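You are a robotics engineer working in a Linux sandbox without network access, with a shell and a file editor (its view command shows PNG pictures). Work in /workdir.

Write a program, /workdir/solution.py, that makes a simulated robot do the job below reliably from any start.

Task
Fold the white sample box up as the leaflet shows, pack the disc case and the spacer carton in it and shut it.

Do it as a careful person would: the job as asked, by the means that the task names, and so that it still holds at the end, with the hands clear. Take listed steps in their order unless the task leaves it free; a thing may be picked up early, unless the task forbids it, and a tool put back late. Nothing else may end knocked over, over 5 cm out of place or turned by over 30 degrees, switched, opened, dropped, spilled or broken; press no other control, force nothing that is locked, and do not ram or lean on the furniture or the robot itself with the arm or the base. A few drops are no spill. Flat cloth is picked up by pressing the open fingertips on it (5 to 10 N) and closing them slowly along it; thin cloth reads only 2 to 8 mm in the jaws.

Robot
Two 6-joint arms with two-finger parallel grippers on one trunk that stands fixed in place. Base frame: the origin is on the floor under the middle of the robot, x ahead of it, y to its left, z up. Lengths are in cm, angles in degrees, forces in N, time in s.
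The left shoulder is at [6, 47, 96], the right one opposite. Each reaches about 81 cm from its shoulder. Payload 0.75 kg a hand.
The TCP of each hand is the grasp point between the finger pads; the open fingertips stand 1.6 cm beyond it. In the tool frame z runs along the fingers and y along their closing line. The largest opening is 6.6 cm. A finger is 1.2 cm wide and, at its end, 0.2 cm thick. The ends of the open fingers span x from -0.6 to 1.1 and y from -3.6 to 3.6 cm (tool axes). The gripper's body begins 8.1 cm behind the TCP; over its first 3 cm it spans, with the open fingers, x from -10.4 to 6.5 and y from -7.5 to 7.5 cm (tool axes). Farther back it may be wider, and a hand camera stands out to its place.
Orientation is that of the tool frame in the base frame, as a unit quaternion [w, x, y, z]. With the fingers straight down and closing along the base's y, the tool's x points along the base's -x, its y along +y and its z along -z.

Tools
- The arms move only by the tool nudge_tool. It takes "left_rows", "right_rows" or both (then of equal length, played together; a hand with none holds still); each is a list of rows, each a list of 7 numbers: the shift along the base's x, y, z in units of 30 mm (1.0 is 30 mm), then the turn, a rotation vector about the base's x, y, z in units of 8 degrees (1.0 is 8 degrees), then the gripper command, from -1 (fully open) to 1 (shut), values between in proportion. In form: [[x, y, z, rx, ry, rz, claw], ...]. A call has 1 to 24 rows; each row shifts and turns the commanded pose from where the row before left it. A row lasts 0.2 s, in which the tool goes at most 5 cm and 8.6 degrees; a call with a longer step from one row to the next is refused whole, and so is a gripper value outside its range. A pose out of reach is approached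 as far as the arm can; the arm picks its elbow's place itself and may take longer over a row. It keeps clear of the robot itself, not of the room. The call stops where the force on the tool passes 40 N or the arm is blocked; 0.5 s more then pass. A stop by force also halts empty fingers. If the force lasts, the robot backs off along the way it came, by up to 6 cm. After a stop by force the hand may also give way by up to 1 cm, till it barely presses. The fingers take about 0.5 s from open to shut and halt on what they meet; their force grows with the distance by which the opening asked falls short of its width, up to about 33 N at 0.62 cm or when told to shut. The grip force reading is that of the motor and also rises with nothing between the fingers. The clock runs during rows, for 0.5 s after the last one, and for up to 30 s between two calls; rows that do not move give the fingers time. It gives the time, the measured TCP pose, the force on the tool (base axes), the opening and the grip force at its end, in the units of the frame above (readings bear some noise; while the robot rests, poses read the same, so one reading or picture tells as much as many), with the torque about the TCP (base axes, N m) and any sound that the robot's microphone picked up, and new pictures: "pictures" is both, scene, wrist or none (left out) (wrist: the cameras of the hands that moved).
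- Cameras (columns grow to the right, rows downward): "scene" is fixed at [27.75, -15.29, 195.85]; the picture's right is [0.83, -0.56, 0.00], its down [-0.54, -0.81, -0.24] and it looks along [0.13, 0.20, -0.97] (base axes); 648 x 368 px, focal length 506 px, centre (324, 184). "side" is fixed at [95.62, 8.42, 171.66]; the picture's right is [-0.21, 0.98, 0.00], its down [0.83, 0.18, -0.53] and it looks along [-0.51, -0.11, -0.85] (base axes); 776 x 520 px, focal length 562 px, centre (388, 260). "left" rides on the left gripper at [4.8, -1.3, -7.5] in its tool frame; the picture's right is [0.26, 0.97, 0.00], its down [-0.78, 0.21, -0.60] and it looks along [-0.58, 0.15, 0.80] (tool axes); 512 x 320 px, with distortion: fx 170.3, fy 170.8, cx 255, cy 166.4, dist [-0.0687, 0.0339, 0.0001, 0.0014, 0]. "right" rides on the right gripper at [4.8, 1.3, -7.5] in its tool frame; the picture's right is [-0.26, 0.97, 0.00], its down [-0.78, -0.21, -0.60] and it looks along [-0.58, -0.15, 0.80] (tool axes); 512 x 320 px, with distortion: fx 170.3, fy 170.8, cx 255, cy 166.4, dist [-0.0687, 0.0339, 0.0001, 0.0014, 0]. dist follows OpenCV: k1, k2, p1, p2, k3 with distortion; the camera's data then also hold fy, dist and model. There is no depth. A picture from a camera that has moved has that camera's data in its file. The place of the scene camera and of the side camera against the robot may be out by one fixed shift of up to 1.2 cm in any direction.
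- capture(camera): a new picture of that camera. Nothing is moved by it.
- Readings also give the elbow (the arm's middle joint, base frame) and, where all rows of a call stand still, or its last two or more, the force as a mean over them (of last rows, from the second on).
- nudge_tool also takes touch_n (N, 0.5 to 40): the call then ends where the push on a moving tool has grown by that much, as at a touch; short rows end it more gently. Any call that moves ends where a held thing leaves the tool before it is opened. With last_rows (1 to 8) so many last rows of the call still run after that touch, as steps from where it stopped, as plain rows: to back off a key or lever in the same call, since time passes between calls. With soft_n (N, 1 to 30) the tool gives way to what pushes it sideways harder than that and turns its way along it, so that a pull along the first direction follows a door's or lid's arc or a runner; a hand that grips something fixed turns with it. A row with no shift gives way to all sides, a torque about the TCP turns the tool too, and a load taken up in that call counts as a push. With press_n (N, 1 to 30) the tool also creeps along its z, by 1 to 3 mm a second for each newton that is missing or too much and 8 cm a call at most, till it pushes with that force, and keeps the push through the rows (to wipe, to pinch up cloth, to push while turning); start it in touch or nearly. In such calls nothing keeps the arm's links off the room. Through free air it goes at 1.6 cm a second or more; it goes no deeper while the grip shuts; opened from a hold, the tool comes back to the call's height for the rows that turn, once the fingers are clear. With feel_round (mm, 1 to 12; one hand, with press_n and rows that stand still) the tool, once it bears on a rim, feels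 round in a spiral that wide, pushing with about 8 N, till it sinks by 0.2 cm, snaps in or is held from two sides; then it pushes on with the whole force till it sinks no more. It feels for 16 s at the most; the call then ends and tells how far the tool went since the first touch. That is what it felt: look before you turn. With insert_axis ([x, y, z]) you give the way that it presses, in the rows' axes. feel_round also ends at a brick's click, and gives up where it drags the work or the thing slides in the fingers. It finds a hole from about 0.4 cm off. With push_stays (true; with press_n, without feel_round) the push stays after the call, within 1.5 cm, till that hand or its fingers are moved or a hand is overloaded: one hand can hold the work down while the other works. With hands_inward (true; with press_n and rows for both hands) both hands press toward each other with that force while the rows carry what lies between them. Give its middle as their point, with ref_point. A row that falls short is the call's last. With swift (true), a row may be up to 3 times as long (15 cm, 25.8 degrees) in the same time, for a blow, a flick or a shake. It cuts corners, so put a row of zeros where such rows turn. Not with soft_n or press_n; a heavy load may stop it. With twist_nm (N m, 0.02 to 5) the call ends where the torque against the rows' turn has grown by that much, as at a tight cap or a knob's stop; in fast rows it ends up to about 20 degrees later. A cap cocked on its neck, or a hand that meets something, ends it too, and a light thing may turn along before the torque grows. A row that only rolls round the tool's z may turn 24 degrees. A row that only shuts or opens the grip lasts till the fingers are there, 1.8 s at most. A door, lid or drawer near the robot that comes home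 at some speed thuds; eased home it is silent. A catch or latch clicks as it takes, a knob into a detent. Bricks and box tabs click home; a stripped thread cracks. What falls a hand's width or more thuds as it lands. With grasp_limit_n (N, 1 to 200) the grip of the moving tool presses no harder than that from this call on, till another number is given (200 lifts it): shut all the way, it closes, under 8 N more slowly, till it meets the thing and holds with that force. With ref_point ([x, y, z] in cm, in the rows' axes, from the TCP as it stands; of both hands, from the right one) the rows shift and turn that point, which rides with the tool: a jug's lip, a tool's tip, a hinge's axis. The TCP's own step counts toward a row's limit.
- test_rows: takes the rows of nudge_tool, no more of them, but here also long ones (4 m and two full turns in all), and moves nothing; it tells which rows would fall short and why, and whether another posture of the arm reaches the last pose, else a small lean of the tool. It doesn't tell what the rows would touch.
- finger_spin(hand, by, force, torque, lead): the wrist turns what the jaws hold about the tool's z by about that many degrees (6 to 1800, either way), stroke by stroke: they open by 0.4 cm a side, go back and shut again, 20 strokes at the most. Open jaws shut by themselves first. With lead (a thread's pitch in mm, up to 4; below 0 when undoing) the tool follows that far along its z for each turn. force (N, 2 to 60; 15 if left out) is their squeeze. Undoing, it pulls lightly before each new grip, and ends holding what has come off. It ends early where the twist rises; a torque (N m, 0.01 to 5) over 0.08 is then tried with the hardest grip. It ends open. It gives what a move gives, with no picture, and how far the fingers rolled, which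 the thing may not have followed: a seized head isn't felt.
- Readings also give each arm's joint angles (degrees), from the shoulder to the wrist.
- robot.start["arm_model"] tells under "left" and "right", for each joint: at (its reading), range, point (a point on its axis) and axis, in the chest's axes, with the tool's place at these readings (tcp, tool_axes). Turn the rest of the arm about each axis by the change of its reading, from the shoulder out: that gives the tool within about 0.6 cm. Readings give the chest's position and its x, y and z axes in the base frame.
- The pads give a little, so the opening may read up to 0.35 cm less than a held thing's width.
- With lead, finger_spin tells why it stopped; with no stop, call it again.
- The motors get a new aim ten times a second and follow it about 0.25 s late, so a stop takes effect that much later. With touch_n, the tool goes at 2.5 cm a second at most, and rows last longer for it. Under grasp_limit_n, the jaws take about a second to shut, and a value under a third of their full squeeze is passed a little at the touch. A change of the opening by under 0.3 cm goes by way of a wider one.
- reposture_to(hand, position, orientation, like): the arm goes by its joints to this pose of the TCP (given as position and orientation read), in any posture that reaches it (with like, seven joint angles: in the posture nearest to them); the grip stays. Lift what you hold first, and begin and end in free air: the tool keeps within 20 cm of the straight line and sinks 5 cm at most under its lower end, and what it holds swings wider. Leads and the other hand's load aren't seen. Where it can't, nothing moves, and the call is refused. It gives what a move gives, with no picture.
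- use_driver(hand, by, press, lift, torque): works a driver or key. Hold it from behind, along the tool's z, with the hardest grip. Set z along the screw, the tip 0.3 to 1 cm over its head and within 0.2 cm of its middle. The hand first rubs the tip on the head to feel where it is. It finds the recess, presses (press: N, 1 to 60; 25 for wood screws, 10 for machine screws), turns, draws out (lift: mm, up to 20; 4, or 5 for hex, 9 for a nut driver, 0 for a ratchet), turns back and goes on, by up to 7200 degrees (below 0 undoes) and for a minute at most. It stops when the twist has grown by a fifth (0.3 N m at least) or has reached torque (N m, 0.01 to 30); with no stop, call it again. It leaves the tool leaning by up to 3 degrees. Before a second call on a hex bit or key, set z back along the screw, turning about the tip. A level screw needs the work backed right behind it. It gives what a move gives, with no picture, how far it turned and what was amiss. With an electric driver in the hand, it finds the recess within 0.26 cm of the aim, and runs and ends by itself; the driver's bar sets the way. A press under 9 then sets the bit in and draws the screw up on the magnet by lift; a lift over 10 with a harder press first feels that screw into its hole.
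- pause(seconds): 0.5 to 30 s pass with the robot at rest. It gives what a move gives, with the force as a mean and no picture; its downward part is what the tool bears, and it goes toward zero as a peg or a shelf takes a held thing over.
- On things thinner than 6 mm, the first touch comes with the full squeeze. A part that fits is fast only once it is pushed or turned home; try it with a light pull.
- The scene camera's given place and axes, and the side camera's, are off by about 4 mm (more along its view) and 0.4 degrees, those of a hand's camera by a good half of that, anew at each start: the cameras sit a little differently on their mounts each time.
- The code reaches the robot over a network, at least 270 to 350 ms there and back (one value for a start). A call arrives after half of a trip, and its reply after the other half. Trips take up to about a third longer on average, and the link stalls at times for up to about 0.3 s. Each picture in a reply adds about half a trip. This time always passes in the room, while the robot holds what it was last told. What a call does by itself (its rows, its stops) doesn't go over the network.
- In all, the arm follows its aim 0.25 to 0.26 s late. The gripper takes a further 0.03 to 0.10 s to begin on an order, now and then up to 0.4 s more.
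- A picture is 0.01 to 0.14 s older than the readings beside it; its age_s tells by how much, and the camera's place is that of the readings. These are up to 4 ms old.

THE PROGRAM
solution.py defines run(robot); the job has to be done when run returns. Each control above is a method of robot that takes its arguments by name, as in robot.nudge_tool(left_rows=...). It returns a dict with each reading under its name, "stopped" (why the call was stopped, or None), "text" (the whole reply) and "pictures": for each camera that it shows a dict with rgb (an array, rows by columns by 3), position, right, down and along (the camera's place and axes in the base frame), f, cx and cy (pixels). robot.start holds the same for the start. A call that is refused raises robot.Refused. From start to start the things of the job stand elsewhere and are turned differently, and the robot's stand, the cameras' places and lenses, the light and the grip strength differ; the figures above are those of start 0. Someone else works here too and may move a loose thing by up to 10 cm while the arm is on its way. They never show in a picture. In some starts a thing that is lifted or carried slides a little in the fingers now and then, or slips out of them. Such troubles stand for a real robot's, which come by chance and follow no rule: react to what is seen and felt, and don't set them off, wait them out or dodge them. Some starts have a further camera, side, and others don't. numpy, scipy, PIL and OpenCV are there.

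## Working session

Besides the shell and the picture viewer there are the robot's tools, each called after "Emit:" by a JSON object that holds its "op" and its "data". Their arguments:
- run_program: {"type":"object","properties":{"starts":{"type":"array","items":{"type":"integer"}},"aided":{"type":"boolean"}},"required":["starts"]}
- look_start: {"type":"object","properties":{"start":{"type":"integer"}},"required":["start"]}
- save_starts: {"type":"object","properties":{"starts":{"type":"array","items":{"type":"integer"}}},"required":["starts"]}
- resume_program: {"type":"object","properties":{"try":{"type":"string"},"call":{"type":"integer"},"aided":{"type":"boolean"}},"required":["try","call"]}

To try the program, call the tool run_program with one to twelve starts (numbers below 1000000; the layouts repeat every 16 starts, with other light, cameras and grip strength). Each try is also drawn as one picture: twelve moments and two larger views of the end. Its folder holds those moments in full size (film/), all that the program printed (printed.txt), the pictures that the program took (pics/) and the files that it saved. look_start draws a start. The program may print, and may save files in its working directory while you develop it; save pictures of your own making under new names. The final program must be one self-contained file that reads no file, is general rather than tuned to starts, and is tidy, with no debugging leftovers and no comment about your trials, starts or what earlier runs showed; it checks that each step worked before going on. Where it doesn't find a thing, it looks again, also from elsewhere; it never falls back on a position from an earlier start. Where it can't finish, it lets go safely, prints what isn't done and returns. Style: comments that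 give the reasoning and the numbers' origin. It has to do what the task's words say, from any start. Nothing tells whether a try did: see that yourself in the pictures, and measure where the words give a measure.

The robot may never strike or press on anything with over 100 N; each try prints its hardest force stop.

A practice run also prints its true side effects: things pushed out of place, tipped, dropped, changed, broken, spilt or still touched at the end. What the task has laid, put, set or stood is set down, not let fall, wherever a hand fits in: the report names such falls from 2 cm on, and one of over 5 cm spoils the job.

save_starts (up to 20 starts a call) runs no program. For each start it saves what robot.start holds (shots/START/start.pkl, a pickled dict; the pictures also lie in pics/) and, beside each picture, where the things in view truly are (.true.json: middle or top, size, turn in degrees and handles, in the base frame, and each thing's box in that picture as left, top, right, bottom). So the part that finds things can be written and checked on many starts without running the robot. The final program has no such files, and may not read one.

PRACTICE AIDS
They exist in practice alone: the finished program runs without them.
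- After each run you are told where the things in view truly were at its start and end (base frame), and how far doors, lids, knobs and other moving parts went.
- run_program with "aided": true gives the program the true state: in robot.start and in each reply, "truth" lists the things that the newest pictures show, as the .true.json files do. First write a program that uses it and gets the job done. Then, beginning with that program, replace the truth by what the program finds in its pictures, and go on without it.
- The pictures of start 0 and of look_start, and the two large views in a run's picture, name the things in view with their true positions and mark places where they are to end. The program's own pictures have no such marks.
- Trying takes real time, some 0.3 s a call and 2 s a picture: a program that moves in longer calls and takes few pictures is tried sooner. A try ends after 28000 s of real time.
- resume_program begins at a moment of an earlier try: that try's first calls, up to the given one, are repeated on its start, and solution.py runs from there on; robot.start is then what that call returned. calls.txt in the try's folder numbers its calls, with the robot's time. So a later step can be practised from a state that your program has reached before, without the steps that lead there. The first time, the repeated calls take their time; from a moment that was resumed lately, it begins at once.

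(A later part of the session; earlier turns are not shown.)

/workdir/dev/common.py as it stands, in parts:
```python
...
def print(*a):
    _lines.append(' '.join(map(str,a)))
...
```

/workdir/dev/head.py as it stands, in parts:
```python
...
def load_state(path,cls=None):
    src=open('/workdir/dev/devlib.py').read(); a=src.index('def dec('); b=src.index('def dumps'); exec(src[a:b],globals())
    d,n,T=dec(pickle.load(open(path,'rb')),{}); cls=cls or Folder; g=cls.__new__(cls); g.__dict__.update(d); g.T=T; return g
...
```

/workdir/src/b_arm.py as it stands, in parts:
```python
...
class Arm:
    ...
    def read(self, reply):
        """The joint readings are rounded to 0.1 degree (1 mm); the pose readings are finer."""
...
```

```bash
cd /workdir; cat dev/step dev/last dev/build.sh dev/e_full.py; cat dev/devlib.py; cat dev/common.py
```

```text
#!/bin/bash
# step run stepname keepregex [maxlines]
awk -v s="$2" '/^====/{n=$0; sub(/^==== #[0-9]+ /,"",n); p=(n==s)} p' runs/$1/out.txt | grep -v "look#" | python3 -c "
import sys,re
keep=sys.argv[1]
for l in sys.stdin:
    l=re.sub(r' ([A-Za-z]+)=-?\d+',lambda m:m[0] if re.fullmatch(keep,m[1]) else '',l.rstrip())
    l=re.sub(r'np\.\w+\(([^)]*)\)|array',lambda m:m[1] or '',l); print(re.sub(' +',' ',l)[:210])" "$3" | head -${4:-30}
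#!/bin/bash
# last hingeRegex grepRegex [maxlines] [run]
f=$(ls -d /workdir/runs/${4:-*}* | tail -1)/out.txt
grep -v "look#" $f | grep -E "${2:-.}" | python3 -c "
import sys,re
keep=sys.argv[1]
for l in list(sys.stdin)[:int(sys.argv[2])]:
    l=re.sub(r' ([A-Za-z]+)=-?\d+',lambda m:m[0] if re.fullmatch(keep,m[1]) else '',l.rstrip())
    l=re.sub(r'np\.\w+\(([^)]*)\)|array',lambda m:m[1] or '',l); l=re.sub(r'\(the readings are.*| box -?[\d.]+ -?[\d.]+ 0$','',l); print(re.sub(' +',' ',l)[:170])" "$1" ${3:-40}
#!/bin/bash
# build.sh [statefile]
cd /workdir; cat src/[a-y]_*.py dev/devlib.py dev/common.py dev/e.py > solution.py
if [ -n "$1" ]; then python -c "
import sys,zlib,base64
print('STATE=%r'%base64.b64encode(zlib.compress(open(sys.argv[1],'rb').read())).decode())" $1 >> solution.py; fi
python -c "import ast;ast.parse(open('solution.py').read())"
_perform=Job.perform
def perform(g,step):
    save(g,step.replace(' ','_'),True); n=g.robot.n; print('==== #%d'%n,step); _perform(g,step); DONE.append('%s %d'%(''.join(w[0] for w in step.split()) if ' ' in step else step,g.robot.n-n))
Job.perform=perform
_reloc=Folder.relocate
def reloc(g,steps):
    _reloc(g,steps); DONE.append('[%.0f,%.0f,%.0f]'%(*g.tracker.x[:2],np.degrees(g.tracker.x[3])))
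Folder.relocate=reloc
_rec=Job.recover
def rec(g,step):
    DONE.append('STOP@%d'%g.robot.n); _rec(g,step)
Job.recover=rec
DONE=[]
LIMIT=1800
class Enough(Exception): pass
_call=Rig.call
def call(g,*a,**k):
    if g.robot.n>LIMIT: raise Enough('limit')
    return _call(g,*a,**k)
Rig.call=call
def run(robot):
    g=None
    try:
        g=setup(robot,Job); g.work()
    except (Failed,Enough) as e: print('FAILED #%d'%g.robot.n if g else 'FAILED',e)
    except Exception:
        import traceback; print(traceback.format_exc()[-190:])
        print(traceback.format_exc()); print(traceback.format_exc()[-190:])
    finally:
        builtins.print(' '.join(DONE)); flush(1)

# ================================================================ development only
import pickle, base64, zlib, time
np.set_printoptions(precision=2,suppress=True,linewidth=220)
TN={'front wall':'front','wall top':'top','inner wall':'inner','back wall':'back','lid flap':'tuck','left lid wing':'left wing','right lid wing':'right wing'}
def short(n):
    n=n.replace('white sample box','box').replace('box ',''); return TN.get(n,n)
class Spy:
    """Wraps the robot: keeps truth, counts calls, logs."""
    def __init__(s,robot):
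        s.robot=robot; s.start=robot.start; s.Refused=robot.Refused; s.T={}; s.n=0; s.L=[]; s.rig=None; s.note(robot.start)
    def note(s,r):
        for t in r.get('truth') or []: s.T[short(t['name'])]=t
    def __getattr__(s,name):
        f=getattr(s.robot,name)
        def g(**kw):
            r=f(**kw); s.n+=1; s.note(r)
            if name!='capture':
                extra=[x for x in r['text'].split('\n') if not x.startswith(('left_','right_','chest','t:','stops so far','right joints','left joints'))]
                if extra: print('   #%d'%s.n,' | '.join(extra)[:260])
                if s.rig: s.L.append(dict(n=s.n,name=name,r={k:v for k,v in r.items() if k not in('pictures','text','truth')},hands=[h for h in HANDS if h+'_rows' in kw or kw.get('hand')==h],
                    arms={h:dict(aim=a.aim,goal=a.goal,heading=a.heading,load=a.load,error=a.error) for h,a in s.rig.arms.items()}))
            return r
        return g
    def dump(s): pickle.dump((s.start.get('arm_model'),s.L),open('log.pkl','wb'))
    def angles(s): return {k:t['now'] for k,t in s.T.items() if 'now' in t}
def fmt(d,lim=0.7): return ' '.join('%s=%.0f'%(''.join(w[0] for w in k.split()).upper() if ' ' in k else k,v) for k,v in d.items() if abs(v)>lim)
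def W(g,*p):
    B,c=g.tracker.box(); return c+B@vec(*p)
def inbox(g,p):
    B,c=g.tracker.box(); return (p-c)@B
def rep(g,h,tag=''):
    a=g.arms[h]; B,c=g.tracker.box(); p,R=a.pose(); T=g.robot.T.get('box')
    print('#%d'%g.robot.n,tag,h[0],'tip',inbox(g,p),'miss',(p-a.target()[0])@B,'F',(a.force@B).round(1),'gap',a.gap,g.reply[h+'_grip_force'],fmt(g.robot.angles()),T and (T['centre'][:2],T['yaw'],T['tilt']))
def truth_angles(g,sd=1.):
    for k,v in g.robot.angles().items():
        if k in HINGES: g.tracker.expect(k,v,sd if abs(v)>.5 else .2)
def truth_box(g):
    T=g.robot.T['box']; g.tracker.x[:4]=[*T['centre'][:2],74,np.radians(T['yaw'])]
def draw(g,view,name):
    im=view.rgb[...,::-1].astype('u1'); im=cv2.resize(im,None,fx=2,fy=2,interpolation=cv2.INTER_CUBIC); uv,found,_=g.tracker.last
    for u,f in zip(uv,found): cv2.circle(im,(int(u[0]*2+1),int(u[1]*2+1)),1,(0,200,0) if f else (0,0,255),-1)
    cv2.imwrite(name+'.jpg',im)
def begin(robot,cls=None):
    spy=Spy(robot); cls=cls or Rig
    if 'STATE' in globals() and robot.start['t']>0:
        d,spy.n,T=dec(pickle.loads(zlib.decompress(base64.b64decode(STATE))),{}); g=cls.__new__(cls); g.__dict__.update(d); g.robot=spy; spy.T={**T,**spy.T}; g.resumed=True; g.carried=None; g.__dict__.setdefault('set',{}); g.__dict__.setdefault('clicks',0); g.roles=make_roles(); [(a.__dict__.setdefault('knows','aim' if a.__dict__.get('sure',True) else 'nothing'),a.__dict__.setdefault('held',np.zeros((0,3))),a.__dict__.setdefault('twist',np.zeros(3))) for a in g.arms.values()]
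    else: g=cls(spy); g.resumed=False
    spy.rig=g; return g
def save(g,name,quiet=False):
    r=g.robot; d={k:v for k,v in g.__dict__.items() if k not in('robot','roles','carried')}; d['reply']={k:v for k,v in d['reply'].items() if k not in('pictures','truth')}
    open('state_%s.pkl'%name,'wb').write(dumps((d,r.n,r.T))); quiet or print('STATE',name,'call',r.n)
def enc(o,memo):
    if type(o).__name__ in('Arm','Tracker','Item','Solid') :
        if id(o) not in memo: memo[id(o)]=m={'__cls__':type(o).__name__}; m.update({k:enc(v,memo) for k,v in o.__dict__.items()})
        return memo[id(o)]
    if isinstance(o,dict): return {k:enc(v,memo) for k,v in o.items()}
    if isinstance(o,(list,tuple)): return type(o)(enc(v,memo) for v in o)
    return o
def dec(o,memo):
    if isinstance(o,dict) and '__cls__' in o:
        if id(o) not in memo:
            c=globals()[o['__cls__']]; memo[id(o)]=m=c.__new__(c); m.__dict__.update({k:dec(v,memo) for k,v in o.items() if k!='__cls__'})
        return memo[id(o)]
    if isinstance(o,dict): return {k:dec(v,memo) for k,v in o.items()}
    if isinstance(o,(list,tuple)): return type(o)(dec(v,memo) for v in o)
    return o
def dumps(o): return pickle.dumps(enc(o,{}))
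_look=Rig.look
def look(g,camera,*a,**k):
    arm=g.arms.get(camera); p0=arm and inbox(g,arm.pose()[0]); T=g.tracker
    v=_look(g,camera,*a,**k); draw(g,v,'v%03d%s'%(g.robot.n,camera[0]))
    if g.__dict__.get('quiet'): pass
    elif arm: print('   look#%d'%g.robot.n,camera[0],'%.2f %d'%(g.tracker.share,g.tracker.count),'moved',inbox(g,arm.pose()[0])-p0)
    else: print('   look#%d'%g.robot.n,camera,'%.2f %d'%(g.tracker.share,g.tracker.count),T.x[:3],np.degrees(T.x[3]).round(1))
    return v
Rig.look=look
def note(g,tag,h,v):
    a=g.arms[h]; B,c=g.tracker.box()
    if tag.startswith(('located','in hand','set','gripped')): print('   #%d'%g.robot.n,tag,'%.1f'%v,'gap %.2f'%a.gap,*[(it.name[:4],it.c-g.robot.T[it.name]['centre'],round((it.yaw()-g.robot.T[it.name]['yaw']+90)%180-90),g.robot.T[it.name]['tilt']) for it in g.items if it.name in g.robot.T and np.linalg.norm(it.c-a.pose()[0])<12]); return
    if 'box' not in g.robot.T: print('   #%d %s %.1f'%(g.robot.n,tag,v),'gap %.2f'%a.gap); return
    print('   #%d %s %.1f'%(g.robot.n,tag,v),'gap %.2f g%.0f'%(a.gap,g.reply[h+'_grip_force']),'F',(a.force@B).round(0),'miss',(a.pose()[0]-a.target()[0])@B,fmt(g.robot.angles()),'box',*g.robot.T['box']['centre'][:2],g.robot.T['box']['tilt'])
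Folder.note=note
USE_TRUTH=False
_measure=Folder.measure
def measure(g,hand,guesses,*a,**k):
    _measure(g,hand,guesses,*a,**k); A=g.tracker.angles(); T=g.robot.angles(); b=g.robot.T.get('box')
    print('#%d measured'%g.robot.n,*['%s guess %.0f seen %.1f+-%.1f true %.1f;'%(n,v[0],A[n],np.degrees(g.tracker.P[g.tracker.index(n),g.tracker.index(n)]**.5),T.get(n,-99)) for n,v in guesses.items()],'fit %.2f %d'%(g.tracker.share,g.tracker.count),b and 'box off %s %.1f'%(g.tracker.x[:2]-b['centre'][:2],np.degrees(g.tracker.x[3])-b['yaw']))
    if USE_TRUTH:
        for n in HINGES:
            if n in T and abs(T[n]-A[n])>3: g.tracker.expect(n,T[n],1.5)
    save(g,str(g.robot.n),True)
Folder.measure=measure
_choose=Folder.choose
def choose(g,*roles,**k):
    r=_choose(g,*roles,**k); print('#%d chose'%g.robot.n,*[(h,s if isinstance(s,tuple) and np.isscalar(s[1]) else (s[0],-s[1][:,2].round(2),s[1][:,1].round(2)) if isinstance(s,tuple) else (-s[:,2].round(2),s[:,1].round(2))) for h,s in r]); return r
Folder.choose=choose
def report(g):
    T=g.robot.T
    if 'box' not in T: return
    print('box',g.tracker.x[:2]-T['box']['centre'][:2],'%.2f'%g.tracker.x[2],'%.1f'%wrap(np.degrees(g.tracker.x[3])-T['box']['yaw']),'leaflet %.1f'%g.leaflet_score,*([g.leaflet[0][:2]-T['leaflet']['centre'][:2],'%.0f'%wrap(g.leaflet[1]-T['leaflet']['yaw'])] if 'leaflet' in T else []),
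      *[(it.c-T[it.name]['centre']) for it in g.items if it.name in T],list(g.solids)[2:],*[np.degrees(a.error) for a in g.arms.values()])
def setup(robot,cls):
    g=begin(robot,cls); g.quiet=0
    if not g.resumed: g.survey(); report(g); save(g,'cal')
    return g

import builtins
_lines=[]
def print(*a):
    _lines.append(' '.join(map(str,a)))
def flush(n=3):
    open('out.txt','w').write('\n'.join(_lines)+'\n'); builtins.print('\n'.join(l[:200] for l in _lines[-n:]))
_travel=Planner.travel
def travel(g,h,*a,**k):
    t=time.process_time(); _travel(g,h,*a,**k)
    if g.lack>0: print('   #%d travel lack %.1f'%(g.robot.n,g.lack),h,'%.1fs'%(time.process_time()-t))
Planner.travel=travel
```

```bash
cd /workdir; for s in 155 157 158 154 153; do echo == $s; dev/step 086_start$s front 'front|top|inner' 60 | grep -v "push\|lift\|beside\|chose" | cut -c1-170; done
```

```text
== 155
==== #594 front
 #620 squeezed 0.0 gap 1.19 g20 F [-3. -1. 2.] miss [-0.08 0.2 0.95] front=91 top=41 inner=129 box 40.9 -1.8 0
 #633 open 1.4 gap 1.36 g0 F [1. 2. 1.] miss [0.29 0.01 0.79] front=90 top=57 inner=116 box 41.1 -1.9 0
 #634 squeezed 0.0 gap 0.80 g33 F [-1. -0. 3.] miss [ 0.31 -0.09 0.73] front=90 top=59 inner=120 box 41.1 -1.8 0
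 #635 pressed 27.0 gap 0.00 g0 F [ 2. -3. 27.] miss [ 0.04 -0.06 0.54] front=90 top=60 inner=120 box 41.1 -1.8 0
 #636 open 1.4 gap 1.33 g0 F [3. 2. 0.] miss [ 0.38 -0.19 0.68] front=90 top=69 inner=108 box 41.2 -2.0 0
 #638 open 1.4 gap 1.40 g0 F [1. 1. 0.] miss [ 0.33 -0.2 0.6 ] front=90 top=69 inner=108 box 41.2 -2.0 0
 #639 squeezed 0.0 gap 0.80 g33 F [0. 1. 3.] miss [ 0.28 -0.26 0.44] front=90 top=68 inner=112 box 41.2 -2.1 0
 #640 pressed 30.0 gap 0.00 g0 F [ 1. -1. 31.] miss [-0.01 -0.05 0.46] front=90 top=68 inner=112 box 41.2 -2.0 0
 #641 heard: click, click
 #641 open 1.4 gap 1.33 g0 F [ 2. 2. -1.] miss [ 0.37 -0.31 0.37] front=90 top=82 inner=98 box 41.2 -2.1 0
#645 measured fit 0.79 45 box off [ 0.13 -0.26] 0.0
== 157
==== #674 front
 #693 stopped in row 3 (right hand): the held thing left the tool; the commanded pose is now the measured one
 #699 squeezed 0.0 gap 1.39 g21 F [ 0. -1. 7.] miss [0.07 0.27 1.06] front=91 top=32 inner=132 box 39.6 -1.6 0
 #709 open 1.4 gap 1.34 g0 F [-2. -2. 2.] miss [-0. 0.14 0.75] front=90 top=58 inner=116 box 39.7 -1.5 0
 #710 squeezed 0.0 gap 0.79 g32 F [-0. -1. 3.] miss [-0.02 0.04 0.48] front=90 top=60 inner=119 box 39.7 -1.6 0
 #711 pressed 27.0 gap 0.00 g11 F [ 3. -3. 26.] miss [ 0.11 -0.04 0.28] front=90 top=60 inner=119 box 39.7 -1.6 0
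 #712 open 1.4 gap 1.41 g0 F [1. 3. 1.] miss [-0.06 0.11 0.44] front=90 top=70 inner=102 box 39.8 -1.8 0
 #714 open 1.4 gap 1.32 g0 F [2. 3. 0.] miss [-0.09 0.07 0.41] front=90 top=70 inner=104 box 39.8 -1.8 0
 #715 squeezed 0.0 gap 0.84 g32 F [-2. -2. -1.] miss [-0.1 -0.03 0.36] front=90 top=69 inner=111 box 39.8 -1.7 0
 #716 pressed 30.0 gap 0.00 g10 F [ 1. -2. 28.] miss [0.06 0.02 0.17] front=90 top=69 inner=111 box 39.8 -1.7 0
 #717 heard: click, click
 #717 open 1.4 gap 1.30 g0 F [ 0. -1. 0.] miss [-0.08 0.01 0.33] front=90 top=81 inner=100 box 39.8 -1.7 0
#721 measured fit 0.95 41 box off [ 0.15 -0.08] 0.7
== 158
==== #634 front
 #666 squeezed 0.0 gap 1.10 g28 F [-3. -2. 2.] miss [-0.01 0.26 0.88] front=91 top=43 inner=128 box 42.6 -1.3 0
 #675 open 1.4 gap 1.34 g1 F [-2. 0. 2.] miss [ 0.09 -0.03 0.7 ] front=90 top=58 inner=116 box 42.7 -1.5 0
 #676 squeezed 0.0 gap 0.80 g33 F [4. 5. 6.] miss [ 0.02 -0.11 0.51] front=90 top=60 inner=119 box 42.7 -1.5 0
 #677 pressed 27.0 gap 0.00 g0 F [ 2. -2. 24.] miss [-0.05 0.13 0.08] front=90 top=60 inner=119 box 42.7 -1.5 0
 #678 open 1.4 gap 1.43 g1 F [-3. -0. -0.] miss [ 0.12 -0.18 0.43] front=90 top=70 inner=103 box 42.9 -1.7 0
 #680 open 1.4 gap 1.40 g0 F [ 3. 3. -1.] miss [ 0.07 -0.33 0.17] front=90 top=69 inner=108 box 42.9 -1.7 0
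 #681 squeezed 0.0 gap 0.82 g33 F [3. 4. 1.] miss [ 0.08 -0.3 0.15] front=90 top=69 inner=111 box 42.9 -1.7 0
 #682 pressed 30.0 gap 0.00 g1 F [ 2. -1. 29.] miss [-0.08 0.16 0. ] front=90 top=69 inner=111 box 42.9 -1.7 0
 #683 heard: click, click
 #683 open 1.4 gap 1.37 g0 F [2. 2. 0.] miss [ 0.11 -0.31 0.13] front=90 top=83 inner=98 box 42.9 -1.7 0
#687 measured fit 0.87 45 box off [-0.61 -0.09] 0.4
== 154
==== #648 front
 #655 drawn 2.0 gap 0.18 g33 F [-1. -1. -0.] miss [-0.03 -0.16 -0.21] front=18 top=1 inner=82 box 36.4 2.8 0
#659 measured left side guess 89 seen 83.5+-0.3 true 89.1; fit 0.80 184 box off [ 0.21 -0.1 ] -0.2
 #690 squeezed 0.0 gap 1.24 g21 F [-4. -0. 7.] miss [0.14 0.35 0.96] front=91 top=39 inner=130 box 36.2 3.1 0
 #699 open 1.4 gap 1.36 g0 F [-1. 0. 1.] miss [0.22 0.16 0.85] front=90 top=60 inner=114 box 36.3 3.1 0
 #700 squeezed 0.0 gap 0.79 g34 F [-1. -0. 4.] miss [0.26 0.08 0.56] front=90 top=62 inner=118 box 36.3 3.2 0
 #701 pressed 27.0 gap 0.00 g13 F [-2. -4. 36.] miss [-0.08 0.29 -0. ] front=90 top=62 inner=118 box 36.3 3.2 0
 #702 heard: click, click
 #702 open 1.4 gap 1.36 g0 F [2. 0. 0.] miss [0.23 0.06 0.52] front=90 top=90 inner=90 box 36.3 3.2 0
#706 measured fit 0.98 41 box off [ 0.06 -0.26] 0.2
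== 153
==== #600 front
 #621 stopped in row 3 (right hand): the held thing left the tool; the commanded pose is now the measured one
 #625 squeezed 0.0 gap 0.83 g21 F [-1. -3. 2.] miss [-0.03 0.08 0.67] inner=112 top=68 front=90 box 40.7 -5.0 0
 #634 open 1.4 gap 1.41 g2 F [-0. -2. 0.] miss [-0.03 0.09 0.66] inner=99 top=72 front=90 box 40.7 -5.3 0
 #635 squeezed 0.0 gap 1.22 g19 F [-2. -2. 0.] miss [0. 0.05 0.64] inner=102 top=70 front=90 box 40.7 -5.3 0
 #636 pressed 27.0 gap 0.00 g14 F [ 3. -4. 26.] miss [ 0.07 -0.04 0.13] inner=102 top=70 front=90 box 40.7 -5.3 0
 #637 open 1.4 gap 1.38 g0 F [-1. -1. 1.] miss [0.05 0.12 0.58] inner=102 top=71 front=90 box 40.7 -5.2 0
 #639 open 1.4 gap 1.34 g0 F [-0. -2. -1.] miss [0.08 0.08 0.56] inner=101 top=71 front=90 box 40.7 -5.2 0
 #640 squeezed 0.0 gap 1.18 g17 F [-0. -0. 4.] miss [0.11 0.05 0.56] inner=103 top=70 front=90 box 40.7 -5.2 0
 #641 pressed 30.0 gap 0.00 g14 F [ 8. -5. 30.] miss [ 0.04 -0.03 0.14] inner=104 top=70 front=90 box 40.7 -5.2 0
 #642 open 1.4 gap 1.31 g0 F [-0. -1. -0.] miss [0.13 0.03 0.55] inner=104 top=70 front=90 box 40.7 -5.2 0
 #644 open 1.4 gap 1.34 g0 F [-0. -1. -1.] miss [0.17 0.02 0.56] inner=104 top=70 front=90 box 40.7 -5.2 0
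 #645 squeezed 0.0 gap 0.93 g21 F [-1. -2. 1.] miss [ 0.18 -0.03 0.47] inner=109 top=69 front=90 box 40.7 -5.2 0
 #646 pressed 32.0 gap 0.00 g14 F [ 3. -3. 35.] miss [-0.02 -0.01 0.14] inner=110 top=69 front=90 box 40.7 -5.2 0
 #647 open 1.4 gap 1.38 g0 F [-1. -3. 0.] miss [0.17 0.02 0.47] inner=109 top=69 front=90 box 40.7 -5.2 0
 #650 STOP the front wall's tabs have not clicked home 0.0 gap 0.00 g15 F [-0. -0. -0.] miss [0.17 0.14 0.21] inner=66 top=42 front=52 box 40.2 -5.9 0
 #653 seen 51 29 87 1.0 gap 0.99 g0 F [-0. -1. 0.] miss [0.02 0.05 0.19] inner=66 top=42 front=52 box 40.2 -5.9 0
 #656 seen 53 27 84 1.0 gap 6.59 g0 F [ 0. -0. 2.] miss [0.12 0.09 0.14] inner=66 top=42 front=52 box 40.2 -5.9 0
==== #660 front
 #691 squeezed 0.0 gap 0.83 g21 F [-2. 2. 0.] miss [-0.09 0.13 0.42] inner=114 top=66 front=90 box 40.5 -5.8 0
 #700 open 1.4 gap 1.47 g3 F [0. 1. 4.] miss [ 0.06 -0.04 0.39] inner=98 top=72 front=90 box 40.5 -6.4 0
 #701 squeezed 0.0 gap 1.25 g19 F [-0. -2. 3.] miss [ 0.05 -0.09 0.38] inner=102 top=70 front=90 box 40.5 -6.4 0
 #702 pressed 27.0 gap 0.00 g17 F [ 3. -3. 30.] miss [-0.03 0.02 0.08] inner=103 top=70 front=90 box 40.5 -6.4 0
 #703 open 1.4 gap 1.38 g1 F [-0. -0. 1.] miss [ 0.1 -0.07 0.33] inner=102 top=71 front=90 box 40.5 -6.4 0
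```

```bash
cd /workdir; for s in 155 157 158 160 164 154; do echo == $s; grep -v "look#" runs/086_start$s/out.txt | awk '/^==== .* front$/{p=1} p' | grep -oE "^ *#[0-9]+ [a-z]+|top=[0-9]+|inner=[0-9]+|^====.*" | tr '\n' ' ' | sed 's/====/\n====/g' | python3 -c "
import sys,re
for l in sys.stdin:
    t=re.findall(r'top=(\d+)',l)
    print(l[:22].strip(), t[:1], t[-2:], end=' | ')
print()"; done; cat dev/head.py | head -40; sed -n 1,129p src/c_box.py | head -70
```

```text
== 155
 [] [] | ==== #594 front #594 c ['1'] ['68', '82'] | ==== #646 tuck #647 ch ['86'] ['86', '86'] | ==== #759 left wing #7 ['86'] ['85', '85'] | ==== #837 right wing # ['85'] ['85', '85'] | ==== #962 back #962 ch ['85'] ['85', '85'] | ==== #975 left wing #9 ['85'] ['85', '85'] | ==== #990 back #990 ch ['85'] ['77', '77'] | ==== #1013 disc case # ['77'] ['77'] | ==== #1047 spacer cart ['77'] ['77'] | ==== #1071 lid #1071 c ['77'] ['77', '77'] | 
== 157
 [] [] | ==== #674 front #674 c ['1'] ['69', '81'] | ==== #722 left wing #7 ['83'] ['83', '83'] | ==== #845 right wing # ['83'] ['82', '82'] | ==== #987 back #987 ch ['82'] ['79', '79'] | ==== #1011 disc case # ['79'] ['79'] | ==== #1039 spacer cart ['79'] ['79'] | ==== #1067 lid #1067 c ['79'] ['79', '79'] | 
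== 158
 [] [] | ==== #634 front #634 c ['4'] ['69', '83'] | ==== #688 tuck #689 ch ['86'] ['86', '86'] | ==== #788 left wing #7 ['86'] ['85', '85'] | ==== #907 right wing # ['85'] ['85', '85'] | ==== #1007 back #1007 ['85'] ['85', '85'] | ==== #1029 disc case # ['85'] ['85'] | ==== #1059 spacer cart ['85'] ['85'] | ==== #1087 lid #1087 c ['85'] ['84', '84'] | 
== 160
 [] [] | ==== #727 front #727 c ['1'] ['35', '35'] | ==== #784 front #784 c ['35'] ['67', '89'] | ==== #841 tuck #842 ch ['92'] ['92', '92'] | ==== #1100 left wing ['91'] ['91', '91'] | ==== #1221 right wing ['91'] ['91', '91'] | ==== #1320 back #1320 ['91'] ['91', '91'] | ==== #1333 left wing # ['91'] ['90', '90'] | ==== #1349 back #1349 ['90'] ['90', '90'] | ==== #1361 left wing # ['90'] ['90', '90'] | ==== #1379 back #1379 ['90'] ['90', '90'] | ==== #1392 left wing # ['90'] ['90', '90'] | ==== #1408 back #1408 ['90'] ['84', '84'] | ==== #1432 disc case # ['84'] ['84'] | ==== #1466 spacer cart ['83'] ['83', '83'] | ==== #1513 lid #1513 c ['83'] ['83', '83'] | 
== 164
 [] [] | ==== #668 front    #68 ['1'] ['63', '85'] | ==== #737 tuck #738 ch ['88'] ['87', '87'] | ==== #879 left wing ['87'] ['87', '87'] | ==== #999 right wing # ['87'] ['86', '86'] | ==== #1111 back #1112 ['86'] ['86', '86'] | ==== #1125 left wing # ['86'] ['86', '86'] | ==== #1140 back #1141 ['86'] ['86', '86'] | ==== #1170 disc case # ['86'] ['86'] | ==== #1203 spacer cart ['86'] ['86'] | ==== #1234 lid    #124 ['86'] ['86', '86'] | ==== #1309 lid [] [] | 
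== 154
 [] [] | ==== #648 front    #65 ['1'] ['62', '90'] | ==== #707 tuck #708 ch ['92'] ['91', '91'] | ==== #1028 left wing ['91'] ['91', '91'] | ==== #1143 right wing ['91'] ['91', '91'] | ==== #1261 back #1262 ['90'] ['90', '90'] | ==== #1282 disc case # ['90'] ['90'] | ==== #1314 spacer cart ['90'] ['90', '90'] | ==== #1325 spacer cart ['90'] ['90'] | ==== #1405 lid #1405 c ['90'] ['90', '90'] | 
import glob,pickle,json,sys
for f in sorted(glob.glob('/workdir/src/[a-y]_*.py')): exec(compile(open(f).read(),f,'exec'))
np.set_printoptions(precision=2,suppress=True,linewidth=200)
def start(s): return pickle.load(open(f'/workdir/shots/{s}/start.pkl','rb'))
def truth(s):
    T={}
    for c in start(s)['pictures']:
        for t in json.load(open(f'/workdir/shots/{s}/pics/000_{c}.true.json'))['things']: T[t['name']]=t
    return T
def load_state(path,cls=None):
    src=open('/workdir/dev/devlib.py').read(); a=src.index('def dec('); b=src.index('def dumps'); exec(src[a:b],globals())
    d,n,T=dec(pickle.load(open(path,'rb')),{}); cls=cls or Folder; g=cls.__new__(cls); g.__dict__.update(d); g.T=T; return g
def load_view(png):
    j=json.load(open(png[:-4]+'.json')); j['rgb']=cv2.imread(png)[...,::-1]; return View(png[:-4].split('_')[-1],j)
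def drawfit(g,view,name,k=2):
    im=cv2.resize(view.rgb[...,::-1].astype('u1'),None,fx=k,fy=k,interpolation=cv2.INTER_CUBIC); uv,found,_=g.tracker.last
    for u,f in zip(uv,found): cv2.circle(im,(int((u[0]+.5)*k),int((u[1]+.5)*k)),1,(0,200,0) if f else (0,0,255),-1)
    cv2.imwrite(name,im)
def pic_for(run,n,cam):
    """The saved picture nearest to overlay v<n><cam>.jpg."""
    o=cv2.resize(cv2.imread('%s/v%03d%s.jpg'%(run,n,cam[0])),(64,40),interpolation=cv2.INTER_AREA).astype(float); best=(1e9,None)
    for f in glob.glob('%s/pics/*_%s.png'%(run,cam)):
        k=int(f.split('/')[-1].split('_')[0])
        if -5<k-n<140: best=min(best,(np.abs(cv2.resize(cv2.imread(f),(64,40),interpolation=cv2.INTER_AREA)-o).mean(),f))
    return best[1]
def state_before(run,n,cls=None):
    ks=[int(m[1]) for f in glob.glob(run+'/state_*.pkl') for m in [re.search(r'state_(\d+).pkl',f)] if m]
    return load_state('%s/state_%d.pkl'%(run,max(k for k in ks if k<=n)),cls or Job)
def set_arm(g,run,n):
    L=pickle.load(open(run+'/log.pkl','rb'))[1]; r=[l for l in L if l['n']<=n][-1]['r']
    for h,a in g.arms.items(): a.read(r); g.tracker.age(h)
def arm_from_view(g,v):
    s=1 if v.name=='right' else -1
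    C=np.array([[-.26*s,.97,0],[-.78,-.21*s,-.6],[-.58,-.15*s,.8]]).T; U,_,Vt=np.linalg.svd(C); C=U@Vt
    R=v.given[0]@C.T; p=v.given[1]-R@vec(4.8,1.3*s,-7.5)+R@TIP; a=g.arms[v.name]; a.q=a.ik(p,R)[0]; g.tracker.age(v.name)

# ---------------------------------------------------------------- the box

CARD = 0.3      # thickness of the board; every hinge lies in its middle
TABLE = 74.0


def make_panels():
    """The blank lying flat: name -> (parent, point on the hinge, outward direction, outline).

    The box frame has its origin on the table under the floor's middle, y toward the lid and x
    toward the right side. The sizes were measured in close pictures of the blank.
    """
    def both(half):
        return half + [(-x, y) for x, y in half[::-1]]

    panels = {
        "floor": (None, (0, 0), (0, 0), both([(9.15, -9.15), (9.15, 9.15)])),
        "front": ("floor", (0, -9.15), (0, -1), both([(9.25, -14.24), (9.25, -9.15)])),
        "top": ("front", (0, -14.24), (0, -1), both([(8.89, -14.93), (8.89, -14.24)])),
        "inner": ("top", (0, -14.93), (0, -1), both([(3.2, -19.87), (3.2, -20.16), (6.85, -20.16), (6.85, -19.87),
                                                     (8.61, -19.87), (8.89, -14.93)])),
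        "back": ("floor", (0, 9.15), (0, 1), both([(9.2, 9.15), (9.2, 14.27)])),
        "lid": ("back", (0, 14.27), (0, 1), both([(8.68, 14.27), (8.68, 31.52)])),
        "tuck": ("lid", (0, 31.52), (0, 1), both([(8.24, 31.52), (7.05, 35.83)])),
    }
    for name, s in (("right", 1), ("left", -1)):
        def mirrored(outline, t=1):
            return [(s * x, t * y) for x, y in outline][::s * t]

        panels[name + " side"] = ("floor", (s * 9.15, 0), (s, 0),
                                  mirrored([(9.15, -8.8), (14.26, -8.8), (14.26, 8.8), (9.15, 8.8)]))
        for end, t, tip in (("front", -1, 14.83), ("back", 1, 14.67)):
            panels[f"{name} {end} ear"] = (name + " side", (s * 11.7, t * 8.8), (0, t), mirrored(
                [(9.5, 8.8), (14.07, 8.8), (14.07, tip - 2), (13.07, tip), (9.5, tip)], t))
        panels[name + " wing"] = ("lid", (s * 8.68, 23), (s, 0), mirrored(
            [(8.68, 14.8), (9.94, 15.22), (11.12, 16.33), (12.07, 17.75), (13.0, 19.59), (13.0, 29.21), (8.68, 30.93)]))
    return {name: (parent, vec(*hinge, CARD / 2), vec(*out, 0), np.array(outline, float))
            for name, (parent, hinge, out, outline) in panels.items()}


PANELS = make_panels()
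NAMES = list(PANELS)
HINGES = NAMES[1:]


def fold(angles):
    """For each panel, the rotation and shift from flat coordinates to the box frame."""
    placed = {"floor": (np.eye(3), np.zeros(3))}
    for name in HINGES:
        parent, hinge, out, _ = PANELS[name]
        R0, t0 = placed[parent]
        R = R0 @ rot(cross(out, EZ), angles.get(name, 0))
        placed[name] = R, R0 @ hinge + t0 - R @ hinge
    return placed


def chain(name):
    """The hinges between a panel and the floor."""
    return [] if name == "floor" else [name] + chain(PANELS[name][0])


def make_marks(spacing=0.45):
    """Points along what a picture shows of the box: cut edges, folds, and dark lines on the inner
    face. Each has its panel, its hinge (0: none), its sort, its place on the flat blank and its
    normal. A hinge shows as a line while it lies flat and as a fold when it is bent."""
    lines = []
    for name, (parent, _, _, outline) in PANELS.items():
        joints = [(n, *PANELS[n][1:3]) for n in HINGES if n == name or PANELS[n][0] == name]
        for a, b in zip(outline, np.roll(outline, -1, 0)):
```

```bash
cd /workdir; dev/step 086_start155 back 'front|top|inner|back|lid|LBE|RBE' 60 | tail -14 | cut -c1-220; dev/step 086_start160 back 'front|top|inner|back|lid|LBE|RBE' 60 | tail -10 | cut -c1-220;  dev/step 086_start158 back 'front|top|inner|back|lid|LBE|RBE' 60 | tail -10 | cut -c1-220; python3 - <<'E'
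exec(open('/workdir/dev/head.py').read())
g=load_state('/workdir/runs/086_start155/state_lid.pkl',Job)
for k in ('top','inner','front','box'): print(g.T[k])
E
```

```text
 #965 STOP the left wing has been knocked back 0.0 gap 6.51 g0 F [-1. -1. -1.] miss [-0.19 0.12 -0.09] LBE=78 front=90 top=85 inner=94 RBE=77 box 40.2 -3.0 0
 #966 seen -5 11 0.8 gap 6.51 g0 F [-1. -1. -1.] miss [-0.19 0.12 -0.09] LBE=78 front=90 top=85 inner=94 RBE=77 box 40.2 -3.0 0
 #968 seen 1 0 0.8 gap 6.51 g0 F [-1. 0. -0.] miss [-0.07 -0.05 -0.09] LBE=78 front=90 top=85 inner=94 RBE=77 box 40.2 -3.0 0
#968 chose ('left', (([-18., 8., 24.]), ([-0., -0., 1.]), ([0., 1., 0.])))
 #970 seen -4 5 0.9 gap 6.51 g0 F [-1. 2. -2.] miss [-0.12 0.08 0.06] LBE=78 front=90 top=85 inner=94 RBE=77 box 40.2 -3.0 0
==== #990 back
#990 chose ('left', (([-18., 8., 24.]), ([-0., -0., 1.]), ([0., 1., 0.])))
#992 measured left back ear guess 80 seen 80.1+-1.4 true 78.3; right back ear guess 90 seen 80.8+-1.2 true 76.7; tuck guess 78 seen 77.5+-2.7 true 78.4; left wing guess 97 seen 95.6+-1.2 true 97.2; right wing g
#992 chose ('left', ('left wing', 0, 25, -1)) ('right', (([ 3. , -2. , 0.45]), ([-0. , -0.31, 0.95]), ([ 1., -0., 0.])))
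 #1005 pinched 0.0 gap 0.24 g14 F [ 1. 0. -1.] miss [-0.24 0.14 -0.22] LBE=78 back=1 front=90 top=85 inner=94 RBE=77 lid=-1 box 40.2 -3.1 0
 #1006 lid 24.6 gap 0.21 g14 F [ 1. -1. -1.] miss [-0.16 0.15 -0.32] LBE=78 back=17 front=90 top=85 inner=94 RBE=78 lid=8 box 40.2 -3.1 0
 #1007 lid 53.3 gap 0.21 g14 F [ 0. 1. -4.] miss [-0.03 0.42 -0.3 ] LBE=81 back=17 front=90 top=77 inner=102 RBE=80 lid=28 box 40.2 -3.1 2
 #1008 lid 82.0 gap 0.21 g14 F [-4. 6. -5.] miss [-0.05 0.21 0.02] LBE=81 back=64 front=90 top=77 inner=102 RBE=87 lid=16 box 40.1 -3.2 0
 #1011 seen 27 5 0.7 gap 3.04 g0 F [-1. 1. -0.] miss [-0.14 0.11 0.04] LBE=81 back=24 front=90 top=77 inner=102 RBE=87 lid=8 box 40.2 -3.2 0
 #1387 seen -2 4 1.0 gap 6.60 g0 F [-0. 2. -2.] miss [ 0.21 -0.14 0.01] top=90 RBE=79 front=90 inner=89 LBE=89 box 43.6 -1.7 0
==== #1408 back
#1408 chose ('left', (([-18., 8., 24.]), ([-0., -0., 1.]), ([0., 1., 0.])))
#1410 measured left back ear guess 89 seen 90.9+-1.6 true 88.6; right back ear guess 82 seen 81.6+-1.0 true 79.4; tuck guess 83 seen 81.8+-3.0 true 82.4; left wing guess 97 seen 95.9+-1.3 true 98.0; right wing 
#1410 chose ('left', ('left wing', 0, 15, 1)) ('right', (([ 0. , -2. , 0.56]), ([-0. , -0.54, 0.84]), ([ 1., -0., 0.])))
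 #1424 pinched 0.0 gap 0.23 g15 F [-2. 3. -1.] miss [ 0.03 0.18 -0.11] top=90 RBE=79 front=90 inner=89 LBE=89 box 43.6 -1.7 0
 #1425 lid 24.6 gap 0.23 g14 F [-1. 1. -3.] miss [-0.1 0.11 -0.09] top=90 RBE=80 front=89 inner=89 lid=6 LBE=89 box 43.6 -1.8 0
 #1426 lid 53.3 gap 0.23 g15 F [-4. 3. -3.] miss [-0.08 0.15 -0.1 ] top=84 RBE=85 front=90 inner=96 lid=7 LBE=88 box 43.6 -1.8 0
 #1427 lid 82.0 gap 0.23 g15 F [ 1. -2. -1.] miss [-0.13 0. 0.02] top=84 RBE=85 front=90 inner=96 back=72 lid=7 LBE=89 box 43.6 -1.8 0
 #1430 seen 27 -1 0.6 gap 3.05 g0 F [-0. -1. -1.] miss [-0.09 -0.09 0.13] top=84 RBE=88 front=90 inner=96 back=26 lid=-1 LBE=89 box 43.6 -1.8 0
==== #1007 back
#1007 chose ('left', (([-18., 8., 24.]), ([-0., -0., 1.]), ([0., 1., 0.])))
#1010 measured left back ear guess 87 seen 89.4+-1.3 true 86.7; right back ear guess 89 seen 85.4+-1.6 true 81.3; tuck guess 83 seen 81.9+-2.7 true 83.8; left wing guess 94 seen 89.9+-1.2 true 95.2; right wing 
#1010 chose ('left', ('left wing', 0, 15, -1)) ('right', (([ 3. , -2. , 0.45]), ([-0. , -0.31, 0.95]), ([ 1., -0., 0.])))
 #1021 pinched 0.0 gap 0.22 g19 F [-1. 1. 0.] miss [ 0.02 0.13 -0.31] LBE=87 front=90 RBE=81 top=85 inner=94 box 42.8 -3.4 0
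 #1022 lid 24.2 gap 0.22 g13 F [ 1. -1. -2.] miss [-0.02 0.14 -0.3 ] back=19 LBE=87 front=90 RBE=82 top=85 lid=5 inner=94 box 42.8 -3.4 0
 #1023 lid 53.1 gap 0.22 g14 F [-1. 2. -3.] miss [-0.04 0.33 -0.3 ] back=44 LBE=87 front=90 RBE=86 top=85 lid=6 inner=94 box 42.8 -3.4 0
 #1024 lid 82.0 gap 0.23 g14 F [-1. -0. 4.] miss [-0.04 0.35 0.02] back=74 LBE=87 front=90 RBE=88 top=85 lid=2 inner=94 box 42.8 -3.4 0
 #1027 seen 28 -1 0.8 gap 3.04 g0 F [ 2. -1. -1.] miss [-0.02 0.08 -0.06] back=28 LBE=88 front=90 RBE=88 top=85 lid=-1 inner=94 box 42.8 -3.4 0
{'name': 'white sample box wall top', 'centre': [39.4, -12.0, 79.3], 'moves': 'turns', 'axis': [-1.0, 0.09, 0.0], 'pivot': [39.3, -12.3, 79.3], 'now': 77.0, 'shut_open': [90.0, 0.0]}
{'name': 'white sample box inner wall', 'centre': [39.4, -11.6, 76.9], 'handles': [[39.4, -11.6, 75.2]], 'moves': 'turns', 'axis': [-1.0, 0.09, 0.0], 'pivot': [39.4, -11.7, 79.4], 'now': 102.0, 'shut_open': [90.0, 0.0]}
{'name': 'white sample box front wall', 'centre': [39.3, -12.3, 76.7], 'moves': 'turns', 'axis': [-1.0, 0.09, 0.0], 'pivot': [39.3, -12.3, 74.1], 'now': 89.6, 'shut_open': [90.0, 0.0]}
{'name': 'white sample box', 'centre': [40.1, -3.2, 74.1], 'size': [18.3, 18.3, 0.3], 'yaw': -5.0, 'tilt': 0, 'foot_top_z': [74.0, 74.3]}
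```

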